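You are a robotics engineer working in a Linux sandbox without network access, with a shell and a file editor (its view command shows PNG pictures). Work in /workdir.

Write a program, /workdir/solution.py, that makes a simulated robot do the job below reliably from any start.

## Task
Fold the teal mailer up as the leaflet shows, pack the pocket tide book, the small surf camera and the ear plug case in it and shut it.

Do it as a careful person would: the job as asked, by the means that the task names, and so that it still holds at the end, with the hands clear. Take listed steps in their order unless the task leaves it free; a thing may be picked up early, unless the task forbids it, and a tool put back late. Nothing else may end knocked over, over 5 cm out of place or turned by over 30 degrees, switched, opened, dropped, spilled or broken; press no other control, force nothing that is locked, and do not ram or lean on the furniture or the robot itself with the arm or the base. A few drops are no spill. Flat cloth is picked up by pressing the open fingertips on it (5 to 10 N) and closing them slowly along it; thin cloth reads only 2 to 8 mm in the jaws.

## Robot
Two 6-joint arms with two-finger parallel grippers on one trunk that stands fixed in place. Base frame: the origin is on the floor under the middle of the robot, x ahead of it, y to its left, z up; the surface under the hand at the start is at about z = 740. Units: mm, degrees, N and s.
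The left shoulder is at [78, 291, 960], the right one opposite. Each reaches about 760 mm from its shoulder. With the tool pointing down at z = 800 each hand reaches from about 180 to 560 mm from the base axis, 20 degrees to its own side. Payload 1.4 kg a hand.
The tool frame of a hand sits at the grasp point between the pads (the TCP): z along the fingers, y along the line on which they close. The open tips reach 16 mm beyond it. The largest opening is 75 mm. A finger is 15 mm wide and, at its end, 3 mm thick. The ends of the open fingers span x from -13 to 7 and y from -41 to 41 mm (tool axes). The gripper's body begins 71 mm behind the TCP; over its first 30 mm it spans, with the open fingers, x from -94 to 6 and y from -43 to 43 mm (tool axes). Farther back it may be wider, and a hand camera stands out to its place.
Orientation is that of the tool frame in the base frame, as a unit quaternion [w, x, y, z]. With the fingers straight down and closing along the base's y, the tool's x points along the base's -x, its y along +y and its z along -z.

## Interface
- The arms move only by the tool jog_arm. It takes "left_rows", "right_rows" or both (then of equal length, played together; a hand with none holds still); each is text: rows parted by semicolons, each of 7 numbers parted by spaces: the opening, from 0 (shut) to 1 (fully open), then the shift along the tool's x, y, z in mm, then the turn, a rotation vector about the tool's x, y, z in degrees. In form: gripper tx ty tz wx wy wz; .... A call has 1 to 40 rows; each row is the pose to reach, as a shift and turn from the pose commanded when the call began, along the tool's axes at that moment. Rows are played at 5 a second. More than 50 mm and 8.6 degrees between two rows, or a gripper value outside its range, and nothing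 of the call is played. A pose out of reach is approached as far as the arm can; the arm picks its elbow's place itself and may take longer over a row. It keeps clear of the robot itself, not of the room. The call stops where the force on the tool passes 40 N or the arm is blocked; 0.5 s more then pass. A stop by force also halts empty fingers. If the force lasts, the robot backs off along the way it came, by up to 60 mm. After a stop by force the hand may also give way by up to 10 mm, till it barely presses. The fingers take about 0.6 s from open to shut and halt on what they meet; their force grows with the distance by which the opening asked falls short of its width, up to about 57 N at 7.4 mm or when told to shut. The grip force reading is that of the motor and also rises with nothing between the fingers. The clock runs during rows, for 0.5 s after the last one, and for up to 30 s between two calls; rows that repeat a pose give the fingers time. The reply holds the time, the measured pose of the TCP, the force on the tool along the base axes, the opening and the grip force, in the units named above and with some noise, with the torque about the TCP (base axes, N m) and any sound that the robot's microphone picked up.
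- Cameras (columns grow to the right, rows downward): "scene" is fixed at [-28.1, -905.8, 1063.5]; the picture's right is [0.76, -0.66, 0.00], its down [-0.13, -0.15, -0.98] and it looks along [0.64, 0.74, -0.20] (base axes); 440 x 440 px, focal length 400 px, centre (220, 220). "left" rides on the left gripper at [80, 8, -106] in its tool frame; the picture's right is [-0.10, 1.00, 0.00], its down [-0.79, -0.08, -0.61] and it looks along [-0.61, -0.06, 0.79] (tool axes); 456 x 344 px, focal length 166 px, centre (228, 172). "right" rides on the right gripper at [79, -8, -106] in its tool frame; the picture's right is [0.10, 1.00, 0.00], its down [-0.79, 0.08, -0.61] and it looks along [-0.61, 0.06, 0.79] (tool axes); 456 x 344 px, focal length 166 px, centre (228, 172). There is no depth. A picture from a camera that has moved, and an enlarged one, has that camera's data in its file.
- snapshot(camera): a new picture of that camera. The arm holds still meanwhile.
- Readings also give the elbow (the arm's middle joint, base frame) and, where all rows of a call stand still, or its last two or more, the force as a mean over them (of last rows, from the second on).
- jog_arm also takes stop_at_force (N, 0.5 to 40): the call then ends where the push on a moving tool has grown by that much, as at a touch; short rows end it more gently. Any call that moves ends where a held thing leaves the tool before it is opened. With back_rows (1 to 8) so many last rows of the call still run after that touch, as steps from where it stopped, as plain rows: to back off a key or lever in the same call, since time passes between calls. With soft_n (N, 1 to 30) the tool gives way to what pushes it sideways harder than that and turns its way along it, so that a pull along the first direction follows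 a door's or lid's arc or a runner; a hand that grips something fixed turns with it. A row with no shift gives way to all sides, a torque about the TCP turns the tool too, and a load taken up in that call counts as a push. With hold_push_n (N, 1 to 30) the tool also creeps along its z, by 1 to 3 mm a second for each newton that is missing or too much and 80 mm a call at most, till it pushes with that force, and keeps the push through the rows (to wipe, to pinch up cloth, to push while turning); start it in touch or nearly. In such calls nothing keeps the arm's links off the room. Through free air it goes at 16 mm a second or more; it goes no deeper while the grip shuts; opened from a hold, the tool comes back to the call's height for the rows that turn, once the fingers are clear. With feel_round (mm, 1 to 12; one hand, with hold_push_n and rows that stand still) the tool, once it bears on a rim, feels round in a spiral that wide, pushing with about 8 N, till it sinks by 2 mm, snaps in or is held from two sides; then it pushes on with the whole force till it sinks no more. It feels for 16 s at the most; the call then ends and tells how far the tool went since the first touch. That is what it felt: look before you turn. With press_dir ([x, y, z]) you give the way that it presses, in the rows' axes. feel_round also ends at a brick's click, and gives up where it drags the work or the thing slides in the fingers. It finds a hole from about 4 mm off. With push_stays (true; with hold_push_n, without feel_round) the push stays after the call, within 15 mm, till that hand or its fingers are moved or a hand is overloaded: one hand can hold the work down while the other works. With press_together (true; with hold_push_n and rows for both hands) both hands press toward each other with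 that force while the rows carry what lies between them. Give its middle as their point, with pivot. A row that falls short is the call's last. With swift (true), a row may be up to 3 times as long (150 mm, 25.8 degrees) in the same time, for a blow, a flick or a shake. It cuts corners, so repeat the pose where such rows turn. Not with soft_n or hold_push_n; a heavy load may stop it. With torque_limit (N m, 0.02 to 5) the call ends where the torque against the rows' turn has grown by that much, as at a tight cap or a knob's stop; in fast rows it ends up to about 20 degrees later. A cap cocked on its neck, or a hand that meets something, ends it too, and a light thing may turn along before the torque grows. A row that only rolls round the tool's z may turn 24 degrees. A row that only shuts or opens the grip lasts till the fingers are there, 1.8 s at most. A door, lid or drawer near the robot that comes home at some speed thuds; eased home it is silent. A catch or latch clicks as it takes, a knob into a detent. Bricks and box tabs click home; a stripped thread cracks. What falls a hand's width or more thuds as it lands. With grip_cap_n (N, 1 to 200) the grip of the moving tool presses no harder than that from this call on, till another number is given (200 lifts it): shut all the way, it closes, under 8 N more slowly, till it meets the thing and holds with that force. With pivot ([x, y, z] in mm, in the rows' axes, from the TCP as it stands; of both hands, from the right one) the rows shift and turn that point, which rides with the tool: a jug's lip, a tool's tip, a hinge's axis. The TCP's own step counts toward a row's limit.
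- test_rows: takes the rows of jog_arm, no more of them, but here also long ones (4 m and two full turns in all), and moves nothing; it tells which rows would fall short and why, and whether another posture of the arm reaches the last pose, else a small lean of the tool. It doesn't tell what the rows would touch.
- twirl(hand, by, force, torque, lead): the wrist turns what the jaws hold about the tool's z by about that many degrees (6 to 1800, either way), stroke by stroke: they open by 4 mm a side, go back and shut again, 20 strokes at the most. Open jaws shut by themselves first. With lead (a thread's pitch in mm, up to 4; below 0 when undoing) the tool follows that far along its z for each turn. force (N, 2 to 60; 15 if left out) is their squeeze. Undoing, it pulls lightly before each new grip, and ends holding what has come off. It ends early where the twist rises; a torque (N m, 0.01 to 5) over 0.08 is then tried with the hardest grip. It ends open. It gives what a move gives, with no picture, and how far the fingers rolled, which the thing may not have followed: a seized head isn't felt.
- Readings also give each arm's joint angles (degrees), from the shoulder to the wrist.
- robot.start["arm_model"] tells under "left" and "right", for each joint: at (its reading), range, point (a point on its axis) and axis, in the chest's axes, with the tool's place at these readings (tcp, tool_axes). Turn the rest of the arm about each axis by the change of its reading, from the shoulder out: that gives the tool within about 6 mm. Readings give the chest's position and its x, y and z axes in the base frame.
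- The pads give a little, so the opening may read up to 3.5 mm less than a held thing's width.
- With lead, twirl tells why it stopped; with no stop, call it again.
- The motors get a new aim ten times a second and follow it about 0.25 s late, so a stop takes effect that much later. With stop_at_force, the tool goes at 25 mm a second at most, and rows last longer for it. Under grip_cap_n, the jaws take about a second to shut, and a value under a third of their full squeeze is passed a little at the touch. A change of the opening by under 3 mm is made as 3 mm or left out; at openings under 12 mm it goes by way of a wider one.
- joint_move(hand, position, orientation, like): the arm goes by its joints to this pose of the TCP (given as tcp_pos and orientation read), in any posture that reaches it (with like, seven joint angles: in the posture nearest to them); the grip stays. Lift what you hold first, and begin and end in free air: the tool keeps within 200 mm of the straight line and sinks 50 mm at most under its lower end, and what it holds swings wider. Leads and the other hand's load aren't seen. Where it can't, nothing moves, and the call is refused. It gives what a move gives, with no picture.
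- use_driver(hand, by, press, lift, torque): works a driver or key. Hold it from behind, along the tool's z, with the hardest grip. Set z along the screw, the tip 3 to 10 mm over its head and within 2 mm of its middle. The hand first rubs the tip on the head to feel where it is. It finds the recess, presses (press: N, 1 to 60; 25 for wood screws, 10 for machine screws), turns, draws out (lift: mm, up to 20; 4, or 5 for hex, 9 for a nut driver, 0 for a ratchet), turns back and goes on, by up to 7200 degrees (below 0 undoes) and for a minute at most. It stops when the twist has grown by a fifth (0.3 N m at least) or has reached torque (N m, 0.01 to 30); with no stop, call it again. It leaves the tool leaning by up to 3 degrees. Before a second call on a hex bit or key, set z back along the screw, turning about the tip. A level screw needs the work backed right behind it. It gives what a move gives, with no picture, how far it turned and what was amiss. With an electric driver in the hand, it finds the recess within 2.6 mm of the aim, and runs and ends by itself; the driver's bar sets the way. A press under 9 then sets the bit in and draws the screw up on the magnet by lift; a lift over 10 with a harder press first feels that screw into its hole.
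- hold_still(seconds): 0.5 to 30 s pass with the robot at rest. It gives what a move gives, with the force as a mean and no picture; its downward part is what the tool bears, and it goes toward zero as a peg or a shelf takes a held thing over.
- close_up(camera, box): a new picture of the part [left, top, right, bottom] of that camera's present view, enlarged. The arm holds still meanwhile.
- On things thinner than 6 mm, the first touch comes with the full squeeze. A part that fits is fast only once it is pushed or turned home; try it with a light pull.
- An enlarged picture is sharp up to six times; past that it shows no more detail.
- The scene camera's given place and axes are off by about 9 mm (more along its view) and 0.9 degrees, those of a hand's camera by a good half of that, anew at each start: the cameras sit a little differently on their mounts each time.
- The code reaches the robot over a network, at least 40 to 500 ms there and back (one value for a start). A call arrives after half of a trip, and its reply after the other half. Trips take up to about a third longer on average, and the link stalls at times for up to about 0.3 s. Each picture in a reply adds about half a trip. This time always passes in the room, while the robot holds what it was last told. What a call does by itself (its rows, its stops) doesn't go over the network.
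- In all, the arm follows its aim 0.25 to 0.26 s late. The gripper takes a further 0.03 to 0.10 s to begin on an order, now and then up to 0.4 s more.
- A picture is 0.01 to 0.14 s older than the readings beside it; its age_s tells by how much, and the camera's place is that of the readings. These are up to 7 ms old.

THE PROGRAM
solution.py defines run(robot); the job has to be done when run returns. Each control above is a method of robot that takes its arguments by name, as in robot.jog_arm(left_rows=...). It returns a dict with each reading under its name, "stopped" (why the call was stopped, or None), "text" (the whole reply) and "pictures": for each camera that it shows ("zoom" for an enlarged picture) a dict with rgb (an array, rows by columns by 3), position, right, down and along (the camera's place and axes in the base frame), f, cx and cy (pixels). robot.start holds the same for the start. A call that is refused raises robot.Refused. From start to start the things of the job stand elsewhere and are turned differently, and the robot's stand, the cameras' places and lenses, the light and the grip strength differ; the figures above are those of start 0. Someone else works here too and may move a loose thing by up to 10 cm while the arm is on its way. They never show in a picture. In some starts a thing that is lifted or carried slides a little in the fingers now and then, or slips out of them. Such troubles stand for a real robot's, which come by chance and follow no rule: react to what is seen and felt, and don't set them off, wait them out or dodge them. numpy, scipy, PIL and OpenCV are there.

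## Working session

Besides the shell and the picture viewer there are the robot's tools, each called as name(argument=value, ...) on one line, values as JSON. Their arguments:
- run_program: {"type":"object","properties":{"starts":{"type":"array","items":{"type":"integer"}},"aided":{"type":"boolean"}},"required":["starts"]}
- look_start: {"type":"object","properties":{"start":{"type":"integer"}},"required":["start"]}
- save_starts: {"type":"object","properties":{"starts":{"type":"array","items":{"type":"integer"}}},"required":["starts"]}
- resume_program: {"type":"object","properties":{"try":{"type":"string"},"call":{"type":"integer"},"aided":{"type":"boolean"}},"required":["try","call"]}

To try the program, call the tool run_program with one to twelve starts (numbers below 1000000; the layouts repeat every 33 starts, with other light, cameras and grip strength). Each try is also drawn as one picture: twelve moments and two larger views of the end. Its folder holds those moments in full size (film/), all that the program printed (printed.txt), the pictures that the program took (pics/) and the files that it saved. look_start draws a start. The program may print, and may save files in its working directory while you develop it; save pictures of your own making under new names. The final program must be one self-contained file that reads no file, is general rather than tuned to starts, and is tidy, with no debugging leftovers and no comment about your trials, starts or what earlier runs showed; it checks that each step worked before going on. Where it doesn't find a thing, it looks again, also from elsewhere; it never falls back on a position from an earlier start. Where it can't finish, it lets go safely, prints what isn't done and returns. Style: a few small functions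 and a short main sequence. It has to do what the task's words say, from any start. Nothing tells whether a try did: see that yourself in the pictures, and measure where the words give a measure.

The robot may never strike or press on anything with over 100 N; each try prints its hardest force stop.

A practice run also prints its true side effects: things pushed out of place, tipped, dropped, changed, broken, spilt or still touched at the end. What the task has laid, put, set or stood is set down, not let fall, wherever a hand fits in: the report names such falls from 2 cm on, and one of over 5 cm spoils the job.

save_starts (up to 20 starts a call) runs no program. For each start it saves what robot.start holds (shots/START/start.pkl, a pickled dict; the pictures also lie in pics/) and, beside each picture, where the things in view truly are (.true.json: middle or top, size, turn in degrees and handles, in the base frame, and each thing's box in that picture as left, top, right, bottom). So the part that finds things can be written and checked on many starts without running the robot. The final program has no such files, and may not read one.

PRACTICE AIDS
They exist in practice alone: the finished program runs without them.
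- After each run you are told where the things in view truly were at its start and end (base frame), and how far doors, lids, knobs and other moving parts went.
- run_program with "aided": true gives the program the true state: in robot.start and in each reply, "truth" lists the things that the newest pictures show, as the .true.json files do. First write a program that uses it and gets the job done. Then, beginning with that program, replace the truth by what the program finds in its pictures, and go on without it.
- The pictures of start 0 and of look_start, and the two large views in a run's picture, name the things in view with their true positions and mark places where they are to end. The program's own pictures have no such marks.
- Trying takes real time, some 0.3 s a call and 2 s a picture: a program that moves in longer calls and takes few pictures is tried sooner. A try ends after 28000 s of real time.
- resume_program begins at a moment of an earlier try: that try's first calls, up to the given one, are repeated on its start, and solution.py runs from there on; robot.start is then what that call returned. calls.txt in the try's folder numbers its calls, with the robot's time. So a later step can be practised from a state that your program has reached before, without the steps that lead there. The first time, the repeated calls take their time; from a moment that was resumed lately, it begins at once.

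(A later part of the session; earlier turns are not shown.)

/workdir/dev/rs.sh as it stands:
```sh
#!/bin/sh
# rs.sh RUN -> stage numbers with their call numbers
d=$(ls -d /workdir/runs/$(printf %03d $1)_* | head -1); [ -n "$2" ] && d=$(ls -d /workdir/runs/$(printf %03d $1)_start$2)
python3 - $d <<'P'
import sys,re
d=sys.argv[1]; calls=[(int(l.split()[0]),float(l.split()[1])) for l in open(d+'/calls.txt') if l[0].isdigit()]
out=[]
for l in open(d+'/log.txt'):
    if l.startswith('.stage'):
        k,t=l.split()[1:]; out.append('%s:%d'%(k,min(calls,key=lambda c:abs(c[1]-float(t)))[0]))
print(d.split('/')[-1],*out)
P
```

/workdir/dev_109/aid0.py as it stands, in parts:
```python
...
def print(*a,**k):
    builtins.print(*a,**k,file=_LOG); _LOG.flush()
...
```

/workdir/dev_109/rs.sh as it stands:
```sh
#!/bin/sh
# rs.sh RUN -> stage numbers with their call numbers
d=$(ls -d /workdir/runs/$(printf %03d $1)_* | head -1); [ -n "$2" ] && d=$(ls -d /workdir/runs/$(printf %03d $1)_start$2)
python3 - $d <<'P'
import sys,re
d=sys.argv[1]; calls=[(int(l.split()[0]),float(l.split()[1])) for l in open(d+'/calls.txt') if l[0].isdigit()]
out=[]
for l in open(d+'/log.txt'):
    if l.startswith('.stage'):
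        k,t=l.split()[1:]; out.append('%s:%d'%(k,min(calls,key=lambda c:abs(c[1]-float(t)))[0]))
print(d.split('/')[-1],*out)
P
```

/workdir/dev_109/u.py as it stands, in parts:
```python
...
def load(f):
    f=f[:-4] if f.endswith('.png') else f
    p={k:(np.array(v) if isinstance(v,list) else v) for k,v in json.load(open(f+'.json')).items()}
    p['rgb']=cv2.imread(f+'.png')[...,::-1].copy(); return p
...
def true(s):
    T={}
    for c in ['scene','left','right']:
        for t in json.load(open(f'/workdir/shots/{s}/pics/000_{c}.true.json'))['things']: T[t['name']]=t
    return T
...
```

```bash
cd /workdir/dev; python3 sm.py 111; cat sg.sh; for s in 30 67 69; do ./rs.sh 111 $s; done
```

```text
111_start29 -> shutting the lid t2042 | l3..4 r2..7 | [2 -38 11] 3 0 ; [24 29 12] -5 0 ; [-22 27 15] 92 0
  ?item err [4 10] -0 after setting the case aside t1
  TROUBLE set_aside the book was not between the jaws
  ?item err [3 12] 0 after setting the case aside t1
  AGAIN folding the left ears | see (432 88 -90) err(1 2 -0) Lfe95/94 Lbe21/22 fr84/83 ba91/90
  AGAIN folding the left ears | see (433 88 -91) err(1 2 0) Lfe95/95 Lbe21/23 fr84/83 ba91/90
  ?item err [-2 12] 1 after folding the right inner w
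  ?item err [-2 11] 51 after packing the book t1578
111_start30 -> folding the left outer wall t917 | l1..4 r0..3 | 
  TROUBLE lock_wall the wall is not between the jaws
  TROUBLE facing the tabs did not click
  TROUBLE lock_wall the wall is not between the jaws
  TROUBLE facing the tabs did not click
  AGAIN folding the left inner wall | see (457 70 -63) err(4 -4 -0)
  ?see (449 84 -68) err(-4 -6 -1) after folding the left outer wa
  AGAIN folding the left inner wall | see (449 84 -68) err(-4 -6 -1)
  TROUBLE lock_wall the wall is not between the jaws
  TROUBLE facing the tabs did not click
111_start31 -> shutting the lid t1697 | l0..5 r3..4 | [9 -43 11] 4 0 ; [26 27 12] -86 0 ; [-20 21 15] -92 0
  TROUBLE set_aside stopped in row 10 (left hand): the held thing left the tool; the commanded pose is now the measured one
  AGAIN folding the lid's right wing | see (445 97 -93) err(0 -0 -1) li-1/2 tu72/69 Rw37/37
  AGAIN folding the lid's left wing | see (440 97 -92) err(1 0 -0) li4/7 tu68/64 Lw35/36
  ?see (440 102 -92) err(1 1 -1) li91/132 tu88/97 after folding the lid's left wi
111_start32 -> shutting the lid t1328 | l4..5 r5..5 | [5 -42 11] -177 0 ; [24 30 12] 101 0 ; [-19 23 15] 90 0
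111_start66 -> shutting the lid t1440 | l3..7 r2..3 | [5 -42 11] 0 0 ; [21 26 12] 33 0 ; [-21 21 15] 86 0
  AGAIN packing the camera | see (459 90 -94) err(-2 -3 -0)
111_start67 -> packing the case t1279 | l4..5 r1..8 | 
  ?see (413 105 1) err(-0 8 0) fr84/75 ba80/84 after raising the back wall t48
  AGAIN raising the front wall | see (413 105 1) err(-0 8 0) fr84/75 ba80/84
  TROUBLE facing the camera was not between the jaws
  TROUBLE facing the camera was not found
  ?see (269 -0 -162) err(786 324 53) after packing the case t1279
  TROUBLE facing the left hand cannot reach [1011 365 993]
  TROUBLE see the right hand cannot reach [505 263 1008]
  TROUBLE facing the left hand cannot reach [1011 365 993]
  TROUBLE see the right hand cannot reach [505 263 1008]
  TROUBLE facing the left hand cannot reach [1011 365 993]
  TROUBLE see the right hand cannot reach [505 263 1008]
111_start69 -> packing the camera t1386 | l4..5 r4..7 | [6 -40 11] 1 0 ; [23 27 12] -48 0 ; [-19 26 15] 88 0
  TROUBLE bring_blank stopped in row 31 (right hand):  40 N (the readings are from after the stop); the commanded pose is now the measure
  AGAIN folding the left ears | see (436 90 -91) err(1 0 -0) Lfe90/91 Lbe39/40 fr85/84 ba89/89
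  TROUBLE facing a hand fell short of its way
  TROUBLE facing a hand fell short of its way
  TROUBLE facing a hand fell short of its way
  TROUBLE facing a hand fell short of its way
  AGAIN folding the tuck flap | see (452 78 -93) err(-1 -0 -0) li-1/0 tu59/57
111_start71 -> shutting the lid t1888 | l4..8 r8..8 | [9 -39 11] 3 0 ; [25 28 12] -110 0 ; [-28 25 15] -95 0
  ?see (407 114 9) err(-3 6 0) fr84/80 ba82/85 after raising the back wall t47
  ?see (430 94 -90) err(7 1 -0) after raising the front wall t5
  TROUBLE facing stopped in row 3 (right hand): the arm was blocked; the commanded pose is now the measured one
  TROUBLE facing stopped in row 3 (right hand): the arm was blocked; the commanded pose is now the measured one
  TROUBLE facing stopped in row 3 (right hand): the arm was blocked; the commanded pose is now the measured one
#!/bin/sh
# sg.sh RUN from to [pattern]: the log lines of these stages in which something changed
d=$(ls -d /workdir/runs/$1* | head -1)
awk -v a=$2 -v b=$3 '/^.stage/{on=($2>=a&&$2<=b)} on' $d/log.txt | grep -E "${4:-stage| (fr|ba|li|tu|[RL][a-z]+)-?[0-9]|M\(|see|AGAIN|TROUBLE|heard|stopped|share|in box}" | sed -E 's/ +/ /g; s/\.[0-9]*//g; s/\[ /[/g; s/ \]/]/g; s/ H\[[^]]*\]//g' | cut -c1-${W:-140}
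111_start30 1:102 2:121 3:141 4:158 5:236 6:265 7:298 8:327 9:345 10:402 11:457 12:485 13:515
111_start67 1:102 2:124 3:141 4:158 5:235 6:264 7:297 8:355 9:373 10:430 11:485 12:513 13:543 14:579 15:615 16:650 17:685
111_start69 1:102 2:124 3:141 4:158 5:262 6:291 7:324 8:353 9:371 10:474 11:529 12:557 13:587 14:623 15:659 16:694 17:729 18:766
```

```bash
cd /workdir/dev; awk '/^.stage 13/{f=1} /TROUBLE facing/{if(f)exit} f' ../runs/111_start30/log.txt | sed -E 's/ +/ /g; s/\[ /[/g; s/ \]/]/g' | cut -c1-170; echo; awk '/^.stage 13/{f=1} /^.stage 14/{if(f)exit} f' ../runs/111_start32/log.txt | sed -E 's/ +/ /g; s/\[ /[/g; s/ \]/]/g' | cut -c1-170 | head -24; grep -E "sight|calib" ../runs/111_start30/log.txt
```

```text
.stage 13 917.3
.t923 r[369. -97.5 895.3] e[4. -1.1 5.3] F[0. 0. 0.] w0
.t925 r[429.3 80.9 783.1] e[0.4 0.6 -0.9] F[1. 1. 2.] w0
.t926 r[427.3 79.9 751.5] e[-1.6 -0.4 -2.5] F[0. -0. 1.] w0
.t929 r[422.5 78.9 743.5] e[-6.4 -1.4 -0.5] F[-0. 1. 18.] w0
 touch right -14.0 1.2
.t932 l[433.9 352.8 824.1] e[-3.2 -2.3 2.4] F[-2. -2. 1.] w30 H[-0. -0. 18.]
.t934 l[435.3 286.1 778.6] e[-0.2 -0.1 -0.4] F[3. 2. -1.] w0 H[-1. 1. 16.]
.t938 l[431.3 180.8 853.] e[-1.9 -2.1 1.6] F[3. 2. -1.] w0 H[0. -1. 17.] Lo90 Lt6 Li5
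.t941 l[454.9 162.5 802.9] e[-14. -8.4 -8.1] F[-1. 2. 3.] w66 H[0. 1. 18.] Lfe100 Lt64 Li14
.t943 l[463. 164.9 789.5] e[-5.8 -1.1 -4.1] F[-3. 0. 5.] w66 H[1. -1. 17.] Li37
.t945 r[429.2 79.8 841.8] e[0.3 -0.5 -2.2] F[1. -1. -2.] w0
.t947 r[365.6 -97.9 891.8] e[0.6 -1.6 1.8] F[3. 3. 1.] w0
.t949 l[466.9 159.7 787.5] e[-3.9 -3.7 -4.5] F[-2. 0. 3.] w54 Lfe93 Lbe98 Lt56 Li63
.t951 l[469.2 163.7 771.6] e[-1.6 -2.7 -0.4] F[-0. -0. 5.] w43 Lfe90 Lbe92 Lt46 Li94
.t953 l[473.3 168.4 771.6] e[2.3 -5.4 5.6] F[-1. -1. 6.] w24 M(452 93 -91 t0) Lbe89 Lt43 Li114
.t956 l[476.8 175.7 770.9] e[5.7 -3. 7.9] F[-0. -0. 4.] w8(8.5 g54) M(456 93 -91 t1) Lt53 Li125
.t958 l[480.1 170.6 772.3] e[9.1 -2.7 8.3] F[-2. 2. 3.] w21 M(461 96 -91 t0) ba68 Lt45 Li116
.t960 l[481.4 175.8 771.6] e[10.4 -1. 9.6] F[1. 0. 2.] w9(9.0 g46) M(462 94 -90 t0) Lt52 Li125
.t961 l[486.8 167.7 776.2] e[15.7 -9. 14.2] F[-1. -1. 5.] w28 M(466 95 -92 t0) Lt44 Li106
.t965 l[479.1 169.7 761.9] e[8. -7.1 7.9] F[-4. 1. 25.] w28 Lt41 Li109
.t968 l[487.7 168.1 775.4] e[16.7 -8.6 19.4] F[-2. -1. 3.] w29
.t970 l[483.6 168. 777.] e[12.6 -5.4 13.] F[1. 1. -0.] w22 M(464 94 -90 t2) Li115
.t972 l[484.3 173.7 775.8] e[13.2 -3.1 13.8] F[0. 0. 2.] w13 Lt49 Li121
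.t974 l[487.7 168.1 779.7] e[16.6 -8.6 17.7] F[-4. 0. 6.] w27 M(467 94 -91 t0) Lt44 Li105
.t977 l[481.4 170. 764.9] e[10.3 -6.8 10.9] F[-5. -0. 25.] w27 Lt41 Li109
.t980 l[489.7 168.2 778.] e[18.6 -8.6 22.] F[-0. -0. 5.] w28 M(469 94 -91 t0)
.t982 l[486.7 167.7 779.7] e[15.7 -5.6 15.7] F[2. 1. -0.] w22 M(466 94 -90 t2) Li114
.t986 r[332.4 -57.8 848.3] e[4.4 2. 4.4] F[0. 1. 1.] w0
.t987 r[378. 2.8 787.9] e[20.5 -13.1 2.9] F[-3. -11. 9.] w0 M(478 114 -86 t1)
.t992 r[405.6 2.2 781.2] e[16.1 -12.9 -3.8] F[-5. -6. 4.] w0 M(488 122 -81 t2) Ro30
.t994 r[327.9 -60.3 825.2] e[-0.1 -0.5 1.3] F[2. 3. -3.] w0 M(472 97 -86 t2)
.t998 r[568.9 -66.7 850.3] e[0.9 1.9 4.6] F[-10. 1. 1.] w0
.t999 r[559.5 10.5 782.9] e[-0.9 -0.8 -2.1] F[-10. -3. 2.] w0 Ro32
.t1004 r[511.2 3.1 776.] e[9.8 -9.5 -9.] F[9. -1. -4.] w0 M(459 95 -94 t0)
.t1007 r[568.2 -67.9 826.2] e[0.2 0.8 0.6] F[-11. 0. 1.] w0
.t1009 l[484.4 171.7 778.] e[13.3 -5. 16.] F[-1. -0. 3.] w14 M(462 92 -92 t0) Lt47 Li120
.t1010 l[488.7 167.9 782.] e[17.7 -8.8 20.] F[-1. 0. 5.] w25 M(466 93 -92 t0) Lt43 Li106
.t1014 l[482. 168.7 767.3] e[10.9 -8. 13.3] F[-5. 1. 25.] w26 Lt41 Li109
.t1016 l[490.5 167.2 779.8] e[19.4 -9.5 23.8] F[-1. -1. 5.] w26
.t1018 l[489. 165.8 781.4] e[18. -7.6 17.4] F[-0. 1. 1.] w22 M(467 91 -91 t1) Li114
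.t1021 r[566.2 -68. 837.8] e[-1.8 0.6 -7.8] F[-3. 1. -1.] w0
.t1022 r[560.2 10.3 785.8] e[-0.2 -1. 0.8] F[-8. -2. 2.] w0
.t1028 r[510.4 5. 777.8] e[9. -7.6 -7.2] F[6. -1. -2.] w0 M(458 90 -95 t0)
.t1030 r[568.3 -68.8 826.4] e[0.3 -0.1 0.8] F[-11. 1. 2.] w0
.t1034 r[328.9 -60.2 841.2] e[1. -0.4 -2.6] F[3. -0. -2.] w0 li1
.t1035 r[374.3 1.7 783.7] e[16.8 -14.1 -1.3] F[-4. -12. 8.] w0 M(468 108 -91 t1) Ro28
.t1040 r[401.4 1.4 779.] e[11.9 -13.7 -6.] F[-4. -6. 4.] w0 M(478 116 -87 t1) Rt-2 Ri-2
.t1042 r[326.8 -60.3 823.7] e[-1.1 -0.5 -0.1] F[2. 2. -4.] w0 M(470 100 -90 t1)
.t1044 l[487.8 174.7 780.6] e[16.7 -2. 18.6] F[-1. 1. 5.] w17 M(468 97 -89 t1) Lt44 Li118
TROUBLE lock_wall the wall is not between the jaws
.t1047 r[362. -97.9 883.2] e[-2.9 -1.6 -6.8] F[1. -0. -2.] w0
.t1049 r[427.8 79.2 782.7] e[-1.2 -1.1 -1.3] F[-0. -1. 1.] w0 Ro32
.t1050 r[427.8 79.9 753.3] e[-1.1 -0.4 -0.7] F[1. 1. 1.] w0 fr81
.t1053 r[422.4 78.6 743.6] e[-6.5 -1.7 -0.4] F[1. -1. 17.] w0 Lt46
 touch right -14.0 1.3
.t1055 l[492.1 173.2 786.1] e[4.6 -1.5 5.9] F[-1. 0. -1.] w75 H[-0. -0. 18.] Lbe88 Lo86 Lt38 Li87

.stage 13 780.0
.t785 r[370.4 -99.8 894.5] e[2.2 -0.9 4.5] F[-0. 1. 2.] w0
.t787 r[424.1 80. 785.] e[-1.6 0.1 1.] F[-1. -1. 2.] w0
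.t788 r[421.7 80.2 752.7] e[-4. 0.3 -1.3] F[-2. -2. 2.] w0
.t791 r[420.7 77.1 746.] e[-5.1 -2.7 2.] F[-2. -3. 19.] w0
 touch right -14.0 3.7
.t794 l[422.5 354. 823.5] e[-1.5 -0.8 1.8] F[-3. -2. 0.] w30 H[-2. -2. 20.]
.t796 l[425.4 286. 777.3] e[0.5 0. -1.8] F[4. 3. -3.] w0 H[-2. -1. 20.]
.t799 l[424.6 180.1 851.9] e[-1.8 -2.5 0.5] F[2. 1. -1.] w0 H[-3. -1. 19.] Lo90 Lt6 Li4
.t802 l[448.3 163.2 802.8] e[-14.2 -8.6 -8.2] F[-1. 1. 3.] w66 H[-2. -2. 20.] Lt66 Li11
.t804 l[450.8 166.6 782.6] e[-11.8 -0.4 -11.] F[2. 0. 4.] w66 H[-2. -2. 20.] Lt94
.t806 r[424.7 80.1 841.] e[-1. 0.2 -3.] F[0. 0. -2.] w0
.t808 r[371.3 -97.8 893.] e[3.1 1.1 3.] F[4. 2. 0.] w0
.t810 l[460. 159.4 785.5] e[-4.6 -5.1 -6.5] F[-2. 2. 3.] w54 M(439 102 -89 t0) Lfe91 Lt98 Li17
.t812 l[459.2 165.7 766.2] e[-5.4 -1.7 -5.8] F[1. -1. 3.] w42 M(439 99 -89 t0) Li44
.t814 l[463.2 169.4 764.9] e[-1.2 -5.6 -1.1] F[0. -0. -1.] w21 r[370.9 -98. 892.1] e[2.8 0.9 2.1] F[-1. 0. 0.] w0 M(442 94 -89 t0) Lfe89 Lbe89 Lt89 Li76 |stopped in row 4
.t815 l[463. 170.4 764.2] e[-1.5 -4.5 -1.8] F[-0. -0. 3.] w21 r[364.2 -101.4 888.8] e[-4. -2.5 -1.2] F[3. 1. -0.] w0
.t817 l[466. 173.5 765.5] e[1.6 -6.4 2.5] F[0. -2. 4.] w9(8.8 g32) M(445 91 -89 t2) ba87 Lt71 Li110
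.t819 l[460.6 174.4 756.3] e[-3.9 2.5 -7.7] F[-3. 2. 2.] w18 M(445 93 -89 t0)
.t820 l[462.2 176.8 756.9] e[-2.3 1.5 -5.1] F[-1. 0. 1.] w8(8.2 g59) M(445 96 -89 t0)
.t822 l[462.3 177.9 756.6] e[-2.1 2.6 -5.4] F[0. -1. 2.] w9(9.2 g10)
.t825 l[455.9 179.1 745.9] e[-8.6 3.7 -8.1] F[1. -1. 26.] w9(9.2 g6) fr88 Lt90 Li90 |heard: click, click
.t827 l[461.3 176.3 752.5] e[-3.1 0.9 -3.5] F[1. -0. -0.] w9(9.2 g5)
.t828 l[461.6 177.4 752.] e[0.3 1.1 -0.5] F[0. -1. 2.] w30 M(443 105 -90 t0)
sight [  3.   -0.7 -11.1] [-0.1 -1.1  0.1  1.1]
sight [-2.1 -0.8  5.7] [ 0.  -0.1 -0.   0.1]
calibration 16 [ 0.9  0.9 -0.3  2.5  1.8  0.  -0.1 -1.1 -1.1 -0.4 -0.2 -0.  -0.3 -0.3  0.   1.1 -1.2 -5.9] [ 0.2 -0.9  1.3  2.9  3.6  1.1  0.1  1.1 -2.4  0.1  0.2  0.  -0.4 -0.2  0.   2.8  0.7 -1.4] [1.6 1.3 1.1 0.3 0.1 0.2]
calibration 18 [ 1.   0.8 -0.3  2.5  1.8 -0.  -0.1 -0.3 -1.2 -0.4 -0.2 -0.1 -0.3 -0.3  0.   1.1 -1.2 -5.9] [ 0.2 -0.6  0.7  3.5  3.3  1.2  0.1  0.3 -3.7 -0.  -0.   0.  -0.3 -0.2  0.   2.2  1.1 -1.3] [1.4 1.2 1.2 0.3 0.2 0.2]
```

```bash
cd /workdir/dev; ./sg.sh 111_start30 9 12 "stage| (fr|ba|[RL](fe|be|o))-?[0-9]|see" | cut -c1-120; for d in ../runs/109* ../runs/111*; do echo $(basename $d) $(awk '/^.stage 13/{exit} {for(i=1;i<=NF;i++) if($i ~ /^(fr|ba|Lfe|Lbe|Rfe|Rbe)-?[0-9]+$/){k=$i; sub(/-?[0-9]+$/,"",k); v[k]=$i}} END{print v["fr"],v["ba"],v["Lfe"],v["Lbe"],v["Rfe"],v["Rbe"]}' $d/log.txt) $(awk '/^.stage 13/{f=1} /^.stage 14/{exit} f' $d/log.txt | grep -o -E " (Lt|Li|Lfe|Lbe|ba|fr)[0-9]+" | head -16| tr -d '\n'); done
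```

```text
stage 9 565
t581 l[351 220 764] e[4 9 0] F[-1 9 4] w0 Lfe10
t583 l[411 185 768] e[-2 -1 -1] F[-2 2 -1] w0 Lfe95
t585 l[392 150 763] e[-8 -2 -0] F[2 1 -2] w0 fr76 Lfe151
t595 l[414 171 767] e[1 -0 -0] F[-0 0 0] w0 Lfe115
t596 l[396 250 796] e[0 -0 -1] F[1 -0 -4] w0 Lfe90
t604 l[449 185 767] e[-2 -1 -2] F[2 3 -2] w0 ba89 Lbe97
t607 l[473 149 766] e[2 -2 2] F[-0 1 -2] w0 ba78 Lbe172
t618 l[452 171 765] e[-1 -0 -1] F[-3 -2 2] w0 Lbe124
t620 l[448 252 796] e[0 1 -0] F[-3 -2 -0] w0 Lbe103
t631 l[486 170 779] e[-3 -0 -5] F[6 2 -2] w0 ba91
t643 l[366 170 783] e[-11 0 -1] F[-7 3 4] w0 M(447 97 -90 t0) fr92
t645 l[318 247 825] e[1 2 1] F[-0 -1 -2] w0 fr83
 see (437 94 -91) err(-1 -0 -0) Lfe90/89 Lbe102/102 fr83/83 ba90/90
stage 10 680
t703 r[347 -27 763] e[-0 -3 -0] F[-3 -7 7] w0 Rfe1
t705 r[411 0 765] e[-4 -0 -5] F[2 -1 -2] w0 fr86 Rfe82
t707 r[394 35 760] e[-8 0 -3] F[2 -1 1] w0 fr76 Rfe153
t716 r[393 35 759] e[-9 0 -4] F[1 -1 2] w0 Rfe155
t717 r[412 15 765] e[-2 -1 -1] F[-0 0 -3] w0 Rfe112
t718 r[394 -63 795] e[-1 0 -1] F[2 2 -4] w0 Rfe92
t726 r[452 0 767] e[-0 -0 -2] F[3 -1 -3] w0 Rbe84
t729 r[477 35 768] e[5 -1 4] F[-2 -2 -2] w0 ba70 Rbe153
t740 r[453 15 765] e[-1 -0 -1] F[-5 -1 2] w0 Rbe109
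t742 r[447 -64 797] e[-1 -0 0] F[-0 2 -0] w0 Rbe91
t753 r[492 17 782] e[1 0 -2] F[3 0 -2] w0 ba92 li-2
t765 r[369 16 784] e[-9 -1 -0] F[-6 -4 4] w0 fr92
t767 r[316 -56 824] e[-1 0 0] F[2 2 -4] w0 fr84
t772 l[427 104 844] e[1 -0 0] F[0 1 -2] w0 ba91 tu-1 Rw8
 see (438 94 -91) err(0 -0 -1) Rfe92/93 Rbe91/91 fr84/83 ba91/90
stage 11 800
t831 r[438 -95 771] e[3 23 21] F[1 -1 2] w30 Ro8 Rt8 Ri7
t834 r[434 -103 759] e[0 0 1] F[-2 1 2] w30 Ro6 Rt4 Ri4
t838 r[433 15 871] e[-2 3 0] F[-3 -2 0] w30 ba70 Rw24 Ro88 Rt6
t841 r[430 -152 810] e[-1 -0 -3] F[-3 1 1] w30 Ro35 Rt0 Ri0
 see (439 95 -91) err(0 -2 -1) Ro0/33 ba70/70
stage 12 860
t885 l[442 284 762] e[-4 -19 11] F[0 3 3] w30 Lo6 Lt7 Li7
t892 l[438 170 872] e[-2 -3 1] F[4 2 -2] w30 Lo88 Lt7 Li7
t895 l[445 338 812] e[0 0 -1] F[-4 -2 1] w30 Lo36 Lt0 Li0
 see (439 94 -91) err(0 -2 -0) Lo0/35 ba70/70
109_start13 fr85 ba88 Lfe91 Lbe94 Rfe92 Rbe89 Lt5 Li4 Lt67 Li11 Lt94 Lt98 Li20 Li44 Lbe89 Lt79 Li86 Lt83 Li83 Lt71 Li109 ba86
109_start23 fr84 ba86 Lfe96 Lbe98 Rfe92 Rbe94 Lt7 Li5 Lfe100 Lbe104 Lt69 Li12 Lt86 Li19 Lbe102 Lfe97 Lbe100 Li33 Lfe95 Lbe95 Lt89 Li55
109_start24 fr84 ba87 Lfe89 Lbe98 Rfe92 Rbe89 Lt4 Li4 Lfe92 Lt66 Li12 Lfe90 Lt92 Lt94 Li18 Lbe94 Lt97 Li45 Lbe89 Lt72 Li102 Lt69
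109_start25 fr84 ba87 Lfe91 Lbe97 Rfe92 Rbe93 Lt7 Li6 Lfe94 Lt68 Li11 Lt91 Li13 Lt92 Lfe92 Lt96 Li21 fr86 Lbe93 Lt98 Li44 Lfe89
109_start26 fr85 ba79 Lfe92 Lbe98 Rfe90 Rbe96 Lt6 Li5 Lfe99 Lt67 Li11 Lfe97 Lt74 Li31 Lfe94 Lfe92 Lt76 Lt74 Li46 Lbe94 Lt72 Li73
109_start27 fr85 ba87 Lfe89 Lbe103 Rfe91 Rbe91 Lt6 Li5 Lfe94 Lt65 Li11 Lt91 Lfe91 Lbe100 Li22 Lbe94 Lt95 Li45 Lbe89 Li68 Lt71 Li109
109_start28 fr83 ba87 Lfe91 Lbe99 Rfe90 Rbe95 Lt5 Li4 Lt69 Li11 Lt87 Li20 Lt90 Li18 Lt92 Li29 fr85 Lbe94 Lt95 Li50 Lfe89 Lbe90
109_start8 fr84 ba88 Lfe94 Lbe92 Rfe95 Rbe91 Lt6 Li4 Lt66 Li11 Lt92 Li13 Lt93 Lfe92 Lt97 Li20 fr86 Li46 Lfe89 Lbe89 Lt90 Li75
111_start29 fr84 ba87 Lfe95 Lbe98 Rfe94 Rbe95 Lt6 Li5 Lt66 Li11 Lt91 Lt93 Li20 Lfe92 Lbe93 Lt96 Li46 Lfe89 Lbe89 Lt92 Li72 Lt69
111_start30 fr84 ba70 Lfe90 Lbe103 Rfe92 Rbe91 Lt6 Li5 Lfe100 Lt64 Li14 Li37 Lfe93 Lbe98 Lt56 Li63 Lfe90 Lbe92 Lt46 Li94 Lbe89 Lt43
111_start31 fr84 ba78 Lfe92 Lbe97 Rfe92 Rbe93 Lt5 Li4 Lfe97 Lt63 Li13 Lfe95 Lt69 Li32 Lfe92 Lt71 Lt68 Li51 Lbe94 Lt66 Li79 Lfe90
111_start32 fr85 ba88 Lfe93 Lbe94 Rfe93 Rbe95 Lt6 Li4 Lt66 Li11 Lt94 Lfe91 Lt98 Li17 Li44 Lfe89 Lbe89 Lt89 Li76 ba87 Lt71 Li110
111_start66 fr85 ba85 Lfe94 Lbe97 Rfe92 Rbe89 Lt6 Li5 Lfe96 Lt66 Li11 Lt91 Li13 Lt93 Li22 Lfe92 Lbe92 Li50 Lfe89 Lbe89 Lt71 Li103
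111_start67 fr89 ba86 Lfe92 Lbe93 Rfe90 Rbe90 Lt5 Li4 Lt64 Li11 Lt95 Lt97 Li18 Li44 Lfe89 Lbe89 Lt91 Li73 Lt72 Li108 Lt79 Li100
111_start69 fr85 ba87 Lfe90 Lbe95 Rfe92 Rbe92 Lt5 Li4 Lfe92 Lt67 Li11 Lt93 Lfe90 Lt97 Li20 Lbe93 Li46 Lbe89 Lt90 Li74 Lt69 Li111
111_start71 fr84 ba88 Lfe89 Lbe102 Rfe92 Rbe100 Lt4 Li3 Lfe92 Lt69 Li11 Lt91 Li16 Lt92 Lfe90 Li26 Lbe95 Lt95 Li50 Lbe89 Lt86 Li79
```

```bash
cd /workdir/dev; awk '/^.stage 18/{f=1} /TROUBLE facing/{n++; if(f&&n>0)exit} f' ../runs/111_start69/log.txt | sed -E 's/ +/ /g; s/\[ /[/g; s/ \]/]/g' | cut -c1-420; grep -E "fell short|out of reach" -B1 ../runs/111_start69/log.txt | grep "out of" | cut -c1-420 | tail -5;  grep -E "calib" ../runs/111_start69/log.txt | tail -1; echo; grep -B3 "TROUBLE facing stopped" ../runs/111_start71/log.txt | sed -E 's/ +/ /g; s/\[ /[/g; s/ \]/]/g' | cut -c1-220
```

```text
.stage 18 1386.4
.t1390 l[436.7 179.1 855.1] e[3.3 -1.3 6.1] F[0. 0. 1.] w0
.t1391 l[432. 182.1 820.2] e[-1.4 1.6 -3.8] F[-1. 0. 3.] w34
.t1394 l[440. 178. 785.9] e[6.5 -2.4 6.9] F[2. 1. 3.] w9(8.8 g56)
.t1396 l[437.4 180.1 783.3] e[4. -0.3 4.3] F[-1. 0. 17.] w9(8.8 g55)
.t1399 r[501.2 -93.4 955.1] e[-0.5 -0.4 4.] F[-2. 0. 2.] w66 H[0. 0. 16.] M(449 97 -92 t0)
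.t1400 r[503.8 -79.3 950.4] e[0. 0. 0.] F[1. -0. 1.] w40 H[0. -0. 15.] |right hand out of reach, approached as far as the arm can: row 2 (row 2: the arm can't take that pose from this posture; short by 6.0 mm and 2.0 degrees)
.t1400 r[503.8 -79.3 950.4] e[0. 0. 0.] F[ 1. -0.  1.] w40 H[ 0. -0. 15.] |right hand out of reach, approached as far as the arm can: row 2 (row 2: the arm can't take that pose from this posture; short by 6.0 mm and 2.0 degrees)
.t1459 r[503.1 -81.9 950.6] e[0. 0. 0.] F[ 1. -0.  2.] w40 H[-0.  1. 16.] |right hand out of reach, approached as far as the arm can: row 2 (row 2: the arm can't take that pose from this posture; short by 6.0 mm and 2.0 degrees)
.t1517 r[501.5 -84.4 949.7] e[0. 0. 0.] F[3. 0. 1.] w40 H[-2.  0. 18.] |right hand out of reach, approached as far as the arm can: row 2 (row 2: the arm can't take that pose from this posture; short by 6.0 mm and 2.0 degrees)
.t1576 r[501.2 -86.4 950.5] e[0. 0. 0.] F[ 1. -1.  1.] w40 H[ 0.  0. 17.] |right hand out of reach, approached as far as the arm can: row 2 (row 2: the arm can't take that pose from this posture; short by 6.0 mm and 2.0 degrees)
calibration 18 [ 1.4 -1.2  1.4 -4.1  0.8  0.3 -0.2 -0.1  0.3 -0.1 -0.  -0.1  0.7 -0.2 -0.   0.5  0.6 -4. ] [-0.5 -0.3  0.4 -0.4  1.4  2.5  0.2  0.1 -0.6 -0.7 -0.7 -0.  -0.5  0.1  0.1  3.1 -0.7 -4. ] [0.9 1.7 0.9 0.3 0.2 0.2]

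.t754 r[395.3 -62.6 797.1] e[-1.7 -0.6 0.1] F[-0. 1. -1.] w0 H[-2. 4. 23.] Rfe92 |head pan, tilt: [13.9, 63.1]
.t758 r[530.6 -80.5 835.3] e[0.6 4.2 6.3] F[-5. 2. 2.] w0 H[-3. 2. 22.] |head pan, tilt: [13.9, 63.1]
.t759 r[539.6 -73. 810.6] e[0. 0. 0.] F[0. 0. 0.] w0 M(433 95 -91 t0) |the right forearm leant on something, up to 13 N |head pan, tilt: [13.9, 63.1] |stopped in row 3 (right hand): the arm was blocked; the commanded pos
TROUBLE facing stopped in row 3 (right hand): the arm was blocked; the commanded pose is now the measured one
--
 touch left -14.0 5.2
.t846 r[530.6 -87.1 831.6] e[0.2 -0.5 2.6] F[-6. 0. 0.] w0 H[-2. 2. 22.] |head pan, tilt: [13.9, 63.1]
.t847 r[532.8 -82. 814.7] e[0. 0. 0.] F[1. 0. -0.] w0 M(434 93 -91 t0) |the right forearm leant on something, up to 11 N |head pan, tilt: [13.9, 63.1] |stopped in row 3 (right hand): the arm was blocked; the commanded po
TROUBLE facing stopped in row 3 (right hand): the arm was blocked; the commanded pose is now the measured one
--
.t956 r[449.6 -66.2 797.2] e[-0.7 -0.5 0.2] F[4. 1. -2.] w0 H[-3. 3. 23.] Rbe100 |head pan, tilt: [13.9, 63.1]
.t960 r[559.3 -64.1 850.6] e[0.1 1.8 4.9] F[-5. -0. 1.] w0 H[-3. 2. 23.] |head pan, tilt: [13.9, 63.1]
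.t961 r[559.6 -58.4 829.3] e[0. 0. 0.] F[0. 0. 0.] w0 M(436 92 -91 t0) |the right forearm leant on something, up to 10 N |head pan, tilt: [13.9, 63.1] |stopped in row 3 (right hand): the arm was blocked; the commanded po
TROUBLE facing stopped in row 3 (right hand): the arm was blocked; the commanded pose is now the measured one
```

```bash
cd /workdir/dev; awk '/^.stage 17/{f=1} /cannot reach/{if(f)exit} f' ../runs/111_start67/log.txt | sed -E 's/ +/ /g; s/\.[0-9]*//g; s/\[ /[/g; s/ \]/]/g' | cut -c1-130 | grep -v -E "^t[0-9]+ [lr]\[2[67][0-9] -?3[78][0-9] 9" | head -70
```

```text
stage 17 1278
t1284 r[345 -339 838] e[1 0 4] F[-0 -1 1] w75
 located camera [3 346 -338 91]
 err [-3 -3] 2
t1287 r[332 -339 809] e[-1 -1 -1] F[2 -0 -1] w75
t1288 r[340 -338 765] e[-3 -0 -1] F[-0 0 3] w75
t1291 r[342 -337 741] e[-4 0 -2] F[0 -1 2] w75
t1292 r[343 -338 744] e[-3 0 -1] F[1 -1 -2] w75
t1294 r[343 -337 744] e[-3 0 -1] F[1 -0 -1] w0
TROUBLE facing the camera was not between the jaws
AGAIN packing the camera
t1296 r[343 -337 744] e[-0 -0 -0] F[-1 -1 -1] w0
t1297 r[341 -337 745] e[-1 0 0] F[2 -1 -2] w0
t1298 r[337 -338 757] e[-0 -0 0] F[1 0 -0] w0
t1300 r[329 -338 824] e[0 0 1] F[1 1 -3] w0
t1303 r[322 -338 905] e[0 -0 1] F[0 1 -2] w0
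t1320 l[392 134 1010] e[0 0 2] F[-3 2 -3] w0
t1327 r[389 62 1013] e[-3 1 5] F[-4 -3 -3] w0
 see (449 101 -92) err(-1 -2 -1)
t1334 l[384 120 957] e[-3 -1 2] F[-3 2 -2] w0
t1337 l[435 76 888] e[-0 -1 -1] F[-3 3 -1] w0
t1339 l[378 123 954] e[-0 0 -0] F[2 -2 -1] w0
 share camera 0 v73
t1345 l[290 309 919] e[0 -0 -0] F[-3 0 -1] w0
t1349 l[437 312 1000] e[-2 2 0] F[-4 0 -2] w0
t1357 r[289 -309 920] e[-0 0 0] F[-4 0 -0] w0
t1360 r[437 -312 999] e[-2 -2 -0] F[-3 -1 -2] w0
 spot camera 0
t1370 l[473 93 833] e[-0 -2 -1] F[-6 2 -2] w75 M(427 60 -115 t28) li-2 tu-1
 located camera [5 475 100 50]
t1375 l[288 308 919] e[-1 -1 -0] F[3 0 0] w75 M(420 63 -115 t0) li0
t1378 l[437 310 1002] e[-2 0 2] F[-3 -1 -2] w75
t1386 r[289 -309 921] e[-0 0 1] F[-3 -1 -0] w0
t1389 r[438 -311 1000] e[-1 -1 0] F[-4 -0 -3] w0
 spot camera 0
t1398 l[439 59 834] e[-1 -3 0] F[-4 2 -1] w75 M(349 -7 -146 t19) li-2
 located camera [7 359 -22 100]
t1402 l[288 308 918] e[-1 -1 -1] F[2 0 1] w75 M(347 -4 -146 t0) li-0
t1405 l[438 311 1001] e[-1 1 1] F[-3 1 -2] w75
t1413 r[289 -309 919] e[-0 0 -0] F[-2 -1 -1] w0
t1417 r[438 -312 999] e[-1 -2 -0] F[-3 -1 -1] w0
 spot camera 0
t1426 r[276 -369 837] e[3 -0 3] F[-0 -0 1] w75
 located camera [3 281 -363 88]
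 err [-4 -4] -1
t1430 r[277 -362 834] e[-2 0 0] F[-3 -0 0] w75
 located camera [5 283 -362 86]
t1433 l[290 309 918] e[0 -0 -1] F[-3 0 -2] w75
t1437 l[437 313 1000] e[-2 3 0] F[-2 -0 -1] w75
t1445 r[288 -309 919] e[-1 1 -0] F[-2 -0 -1] w75
t1448 r[436 -311 1000] e[-3 -1 0] F[-3 -1 -2] w75
 spot camera 0
t1456 l[406 44 840] e[1 -5 6] F[-4 3 2] w75 M(332 -24 -159 t6) li-2
 located camera [4 333 -31 93]
t1460 l[291 310 917] e[1 0 -2] F[4 -0 0] w75 M(331 -23 -159 t0)
t1464 l[438 311 1001] e[-1 1 1] F[-0 0 -1] w75
t1472 r[290 -309 919] e[0 0 -0] F[-2 -1 -1] w75
t1475 r[437 -312 1000] e[-2 -2 0] F[-2 -1 -2] w75
 spot camera 0
t1484 r[320 -79 837] e[-0 0 3] F[-1 -2 -0] w75 M(301 40 -142 t0) ba91 li1
 located camera [13 220 -82 134]
t1487 l[290 309 918] e[0 -1 -1] F[-3 -1 -1] w75
t1491 l[437 312 1000] e[-2 2 0] F[-3 1 -2] w75
t1499 r[294 -309 917] e[4 0 -2] F[2 -1 -0] w75
t1502 r[437 -311 998] e[-2 -1 -1] F[-2 0 -1] w75
 spot camera 0
t1510 l[342 122 840] e[3 -3 6] F[-2 2 2] w75 M(290 22 -151 t0)
 located camera [11 309 67 50]
t1514 l[294 309 916] e[4 -0 -3] F[3 -0 0] w75
t1518 l[437 312 1000] e[-2 2 0] F[-3 -0 -2] w75
```

```bash
cd /workdir/dev; python3 - <<'E'
import glob,json
seen={}
for f in sorted(glob.glob('/workdir/shots/*/pics/*.true.json')+glob.glob('/workdir/runs/*/pics/*.true.json')[:0]):
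    d=json.load(open(f)); d=d['things'] if isinstance(d,dict) else d
    for t in d:
        if 'leaflet' in t['name']: seen[int(f.split('/')[3])%33]=t
print(len(seen), next(iter(seen.values())) if seen else 0)
import pickle
for f in sorted(glob.glob('/workdir/runs/*/things.pkl')):
    for t in pickle.load(open(f,'rb')):
        if 'leaflet' in t['name']: seen[int(f.split('/')[3].split('start')[1])%33]=t
print(next(iter(seen.values())))
print(*['%d:(%d %d %d)'%(k,*t['centre'][:2],t['yaw']) for k,t in sorted(seen.items())])
E
grep -h "leant on" ../runs/*/log.txt | grep -o -E "^.?t[0-9]+ [lr]\[[^]]*\]|the [a-z ]* leant on[^|]*" | paste - - | tail -8; grep -c "leant on" ../runs/{09,1}*/log.txt | grep -v ":0"; grep -B1 "left the tool" ../runs/{07,08,09,1}*/log.txt | grep -B1 TROUBLE | grep -v TROUBLE | cut -c1-100
```

```text
0 0
{'name': 'leaflet', 'centre': [701.0, -311.0, 873.0], 'size': [420.0, 193.0, 265.0], 'yaw': -105.0, 'tilt': 0, 'foot_top_z': [740.0, 1005.0]}
0:(868 -411 -98) 1:(728 -299 -87) 2:(732 -353 -78) 3:(831 -258 -84) 4:(787 -417 -93) 5:(666 -300 -110) 6:(696 -321 -96) 7:(757 -357 -99) 8:(811 -281 -98) 9:(645 -439 -102) 10:(775 -232 -99) 11:(744 -299 -100) 13:(829 -270 -99) 14:(797 -270 -87) 16:(824 -400 -91) 17:(716 -338 -91) 18:(701 -311 -105) 19:(798 -310 -89) 20:(726 -326 -99) 21:(711 -364 -89) 22:(884 -332 -100) 23:(747 -201 -97) 24:(626 -488 -94) 25:(586 -389 -123) 26:(688 -331 -100) 27:(717 -240 -107) 28:(678 -479 -85) 29:(662 -266 -115) 30:(750 -335 -111) 31:(716 -352 -98) 32:(737 -349 -109)
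.t999 r[528.4 -25.2 761.9]	the right forearm leant on something, up to 6 N
.t560 r[535.3 -22.7 764.3]	the right forearm leant on something, up to 6 N
.t1120 r[529.1 -28.9 763.9]	the right forearm leant on something, up to 8 N
.t759 r[539.6 -73.  810.6]	the right forearm leant on something, up to 13 N 
.t847 r[532.8 -82.  814.7]	the right forearm leant on something, up to 11 N 
.t852 r[530.7 -88.4 816.2]	the right forearm leant on something, up to 5 N 
.t936 r[532.1 -27.1 763.9]	the right forearm leant on something, up to 6 N 
.t961 r[559.6 -58.4 829.3]	the right forearm leant on something, up to 10 N 
../runs/092_start38/log.txt:2
../runs/105_start17/log.txt:2
../runs/105_start21/log.txt:2
../runs/105_start6/log.txt:1
../runs/105_start9/log.txt:2
../runs/109_start25/log.txt:1
../runs/109_start26/log.txt:1
../runs/111_start29/log.txt:1
../runs/111_start71/log.txt:5
../runs/078_start14/log.txt:.t89 r[ 341.6 -340.7  774.3] e[0. 0. 0.] F[-2. -0. -0.] w0 |stopped in r
--
../runs/092_start33/log.txt:.t151 r[ 569.3 -335.6  770.7] e[0. 0. 0.] F[-2.  1.  0.] w0 |stopped in 
--
../runs/103_start52/log.txt:.t1256 r[ 384.1 -212.6  777.7] e[0. 0. 0.] F[-0. -0. -0.] w0 |stopped in
--
../runs/109_start27/log.txt:.t156 l[501.1 428.1 770.7] e[0. 0. 0.] F[ 0.  0. -0.] w0 |stopped in row
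--
../runs/111_start31/log.txt:.t122 l[364.9 423.8 772.5] e[0. 0. 0.] F[0. 0. 0.] w0 |stopped in row 10
```

View /workdir/runs/111_start71/film.png

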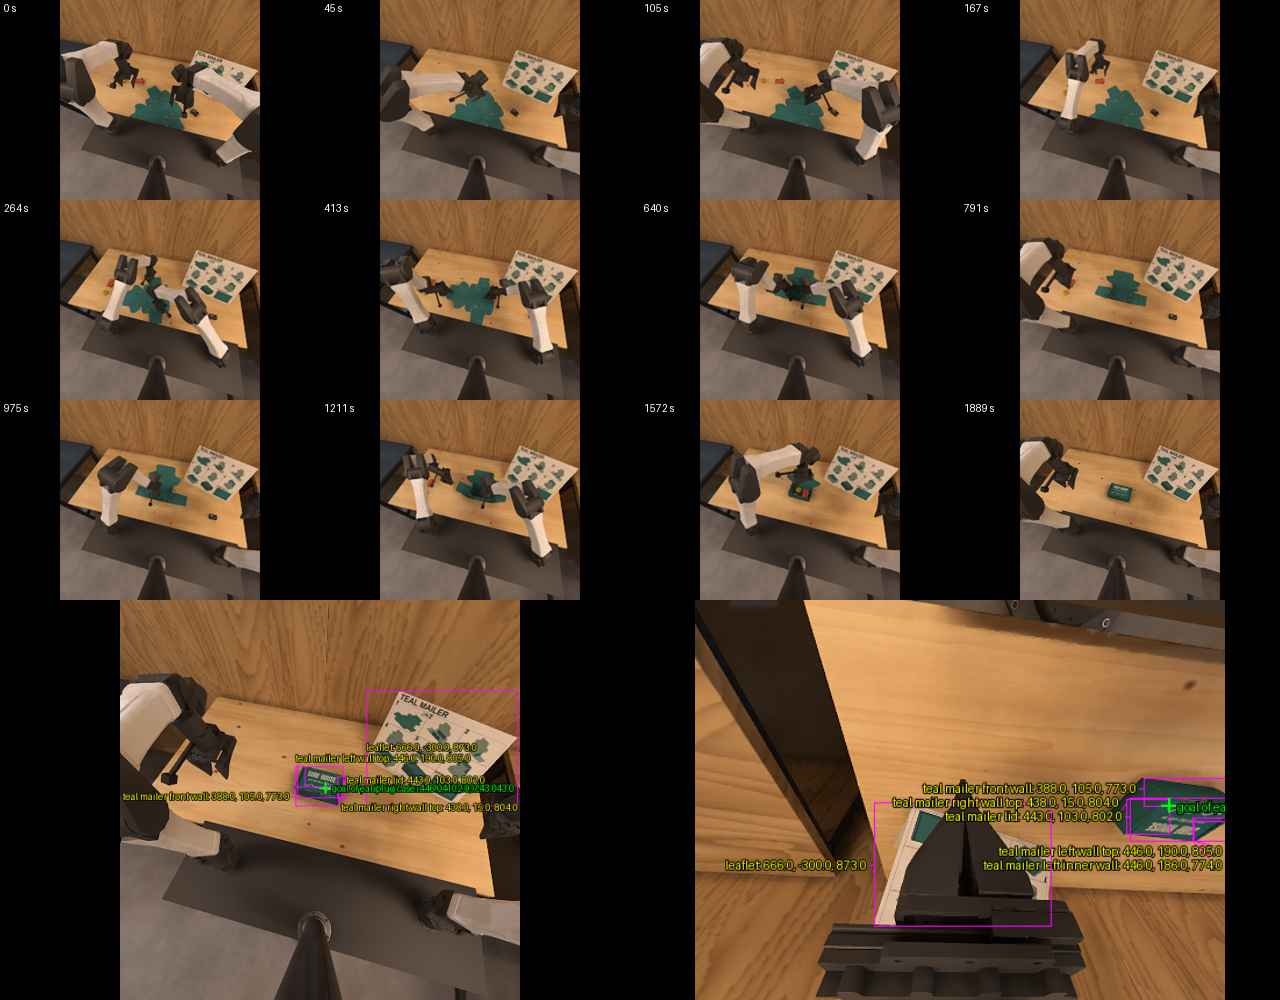

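```bash
cd /workdir/dev; cat off.py; cat smoke.py | head -40
```

```text
"""offline helpers: fake arms, clearance of hand vs mailer, drawing"""
import sys
src=''.join(open('/workdir/dev/'+f).read() for f in ('core.py','model.py','vis.py','survey.py','fold.py','slide.py','items.py','lid.py'))
exec(src)
np.set_printoptions(precision=1, suppress=True, linewidth=200)
def note(*a): pass
def watch(*a): pass
class FakeRobot:
    start={s+k:v for s,y in (('left',150),('right',-150)) for k,v in (('_orientation',[0,0,1,0]),('_tcp_pos',[300,y,950]),('_grip_width',75))}
def fake(): return both_arms(FakeRobot())
def hand_parts(opening):
    parts=[]
    prof=[(0,-5,2.5),(30,-32,8),(45,-46,14),(60,-68,20),(78,-92,26)]
    for s in (1,-1):
        for (z0,x0,t0),(z1,x1,t1) in zip(prof,prof[1:]):
            parts.append(np.array([(x,s*(opening/2+y),-z) for z,xx,t in ((z0,x0,t0),(z1,x1,t1)) for x in (4.5,xx) for y in (0,min(t,max(43-opening/2,5+t/3)))]))
    parts.append(np.array([(x,y,-z) for z in (80,190) for x in (4,-96) for y in (-43,43)],float))
    parts.append(np.array([(x,y,-z) for z in (105,150) for x in (4,100) for y in (-25,25)],float))
    return parts
def cloud(opening):
    out=[];lab=[]
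    for i,p in enumerate(hand_parts(opening)):
        n=9 if i<8 else 15
        g=np.linspace(0,1,n); a,b,c=[v.ravel()[:,None] for v in np.meshgrid(g,g,g,indexing='ij')]
        keep=((a%1==0)|(b%1==0)|(c%1==0)).ravel()
        P=p.reshape(2,2,2,3); q=0
        for u in (0,1):
            for v in (0,1):
                for w in (0,1): q=q+P[u,v,w]*(a if u else 1-a)*(b if v else 1-b)*(c if w else 1-c)
        out.append(q[keep])
    return np.concatenate(out)
def dist_poly(P,shape):
    s=shape[:,:2]; e=np.roll(s,-1,0)-s; d=P[:,None,:2]-s
    cr=e[:,0]*d[...,1]-e[:,1]*d[...,0]; ins=np.all(cr>=0,1)|np.all(cr<=0,1)
    t=np.clip((d*e).sum(-1)/(e*e).sum(-1),0,1); dd=np.linalg.norm(d-t[...,None]*e,axis=-1).min(1)
    return np.hypot(np.where(ins,0,dd),P[:,2]-1.4)-1.4
def sname(n): return n[:2] if isinstance(n,str) else ('R' if n[1]>0 else 'L')+''.join(w[0] for w in n[0].split())
def clear(T,opening,m,lim=12,skip=8):
    C=cloud(opening); C=C[C[:,2]<-skip]; P=apply(T,C); out=[]
    for name,A in m.poses().items():
        d=dist_poly(apply(inv(A),P),PANELS[name][3]); i=d.argmin()
        if d[i]<lim: out.append('%s%.0f@%.0f'%(sname(name),d[i],-C[i,2]))
    z=P[:,2].min()-TABLE
    if z<lim: out.append('table%.0f'%z)
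    return ' '.join(out)
def draw(path,scenes,scale=0.9):
    rows=[]
    for m,hands in scenes:
        c=m.frame[:3,3]+(0,0,80); ims=[]
        for ax in (np.array([[0,-1,0],[-1,0,0]]),np.array([[0,-1,0],[0,0,-1]]),np.array([[1,0,0],[0,0,-1]])):
            im=np.full((400,500,3),255,np.uint8); f=lambda p:np.round(((p-c)@ax.T)*scale+(250,230 if ax[1,2] else 200)).astype(np.int32)
            for s in m.shapes().values(): cv2.polylines(im,[f(s)],True,(140,140,0),1,cv2.LINE_AA)
            for T,o in hands:
                for p in hand_parts(o): cv2.polylines(im,[cv2.convexHull(f(apply(T,p)))],True,(0,0,200),1,cv2.LINE_AA)
            ims.append(im)
        rows.append(np.hstack(ims))
    cv2.imwrite(path,np.vstack(rows))
class Dry:
    """records way points instead of moving"""
    def __init__(self): self.start=FakeRobot.start; self.log=[]
    def hold_still(self,**k): return {}
def dry():
    rob=Dry(); arms=both_arms(rob)
    def plan(self,way,speed):
        for p in way:
            T,o,f=(tuple(p)+(None,None))[:3] if isinstance(p,tuple) else (p,None,None)
            self.opening=self.opening if o is None else o; T=self.within(T); self.aim=T; self.q=self.joints(T); rob.log.append((self,T,self.opening))
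        return []
    Arm.plan=plan; Arm.jump=lambda self,T: plan(self,[T],0)
    globals()['play']=lambda *a,**k: {}; globals()['look']=lambda *a: None
    return rob,arms
def report(rob,m,skip=(),lim=8):
    for arm,T,o in rob.log:
        c=' '.join(w for w in clear(T,o,m,lim).split() if not any(w.startswith(k) and not w[len(k)].isalpha() for k in skip))
        if c or not arm.reaches(T): print(arm.name[0],(T[:3,3]-m.frame[:3,3]).round(),o,c,'' if arm.reaches(T) else 'UNREACH')
    rob.log.clear()
"""runs solution.py against a perfect, contact-free robot: catches errors and unreachable poses. usage: smoke.py rundir"""
import sys, os, pickle, numpy as np
things = pickle.load(open('/workdir/runs/%s/things.pkl' % sys.argv[1], 'rb'))
start = pickle.load(open('/workdir/shots/18/start.pkl', 'rb'))
os.makedirs('/tmp/smoke', exist_ok=True); os.chdir('/tmp/smoke')
exec(open('/workdir/solution.py').read())
class Fake:
    Refused = RuntimeError
    def __init__(s):
        s.T = {n: pose(FLIP, (290, 380 * k, 940)) for n, k in (('left', 1), ('right', -1))}; s.w = {'left': 75, 'right': 75}; s.t = 0
        s.start = s.reply()
    def reply(s):
        r = dict(stopped=None, text='click', time_s=s.t, truth=things, pictures={**start['pictures'], 'zoom': start['pictures']['left']})
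        for n, T in s.T.items():
            x, y, z, w = Rotation.from_matrix(T[:3, :3]).as_quat()
            r.update({n + '_orientation': [w, x, y, z], n + '_tcp_pos': T[:3, 3].tolist(), n + '_grip_width': s.w[n], n + '_wrist_force': [0, 0, 0]})
        return r
    def jog_arm(s, **k):
        for n in s.T:
            if n + '_rows' in k:
                rows = np.array([[float(v) for v in r.split()] for r in k[n + '_rows'].split(';')])
                P = [np.eye(4)] + [small(r[1:]) for r in rows]
                for a, b in zip(P, P[1:]):
                    d = inv(a) @ b
                    assert np.linalg.norm(d[:3, 3]) <= 50 and np.linalg.norm(turn_of(d[:3, :3])) <= 8.6, 'row too long'
                s.T[n] = s.T[n] @ P[-1]; s.w[n] = rows[-1, 0] * 75; s.t += len(rows) / 5
        return s.reply()
    def joint_move(s, hand, position, orientation, like):
        s.T[hand] = pose(Rotation.from_quat(orientation[1:] + orientation[:1]).as_matrix(), position); s.t += 2; return s.reply()
    def snapshot(s, **k): return s.reply()
    close_up = hold_still = snapshot
_within = Arm.within
def within(self, T):
    U = _within(self, T); a = np.linalg.norm(turn_of(U[:3, :3].T @ T[:3, :3]))
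    if a > 3: builtins.print('tilted', self.name, T[:3, 3].round(), round(a))
    return U
Arm.within = within
run(Fake())
if 'Traceback' in open('log.txt').read(): builtins.print(open('log.txt').read()[-700:])
```

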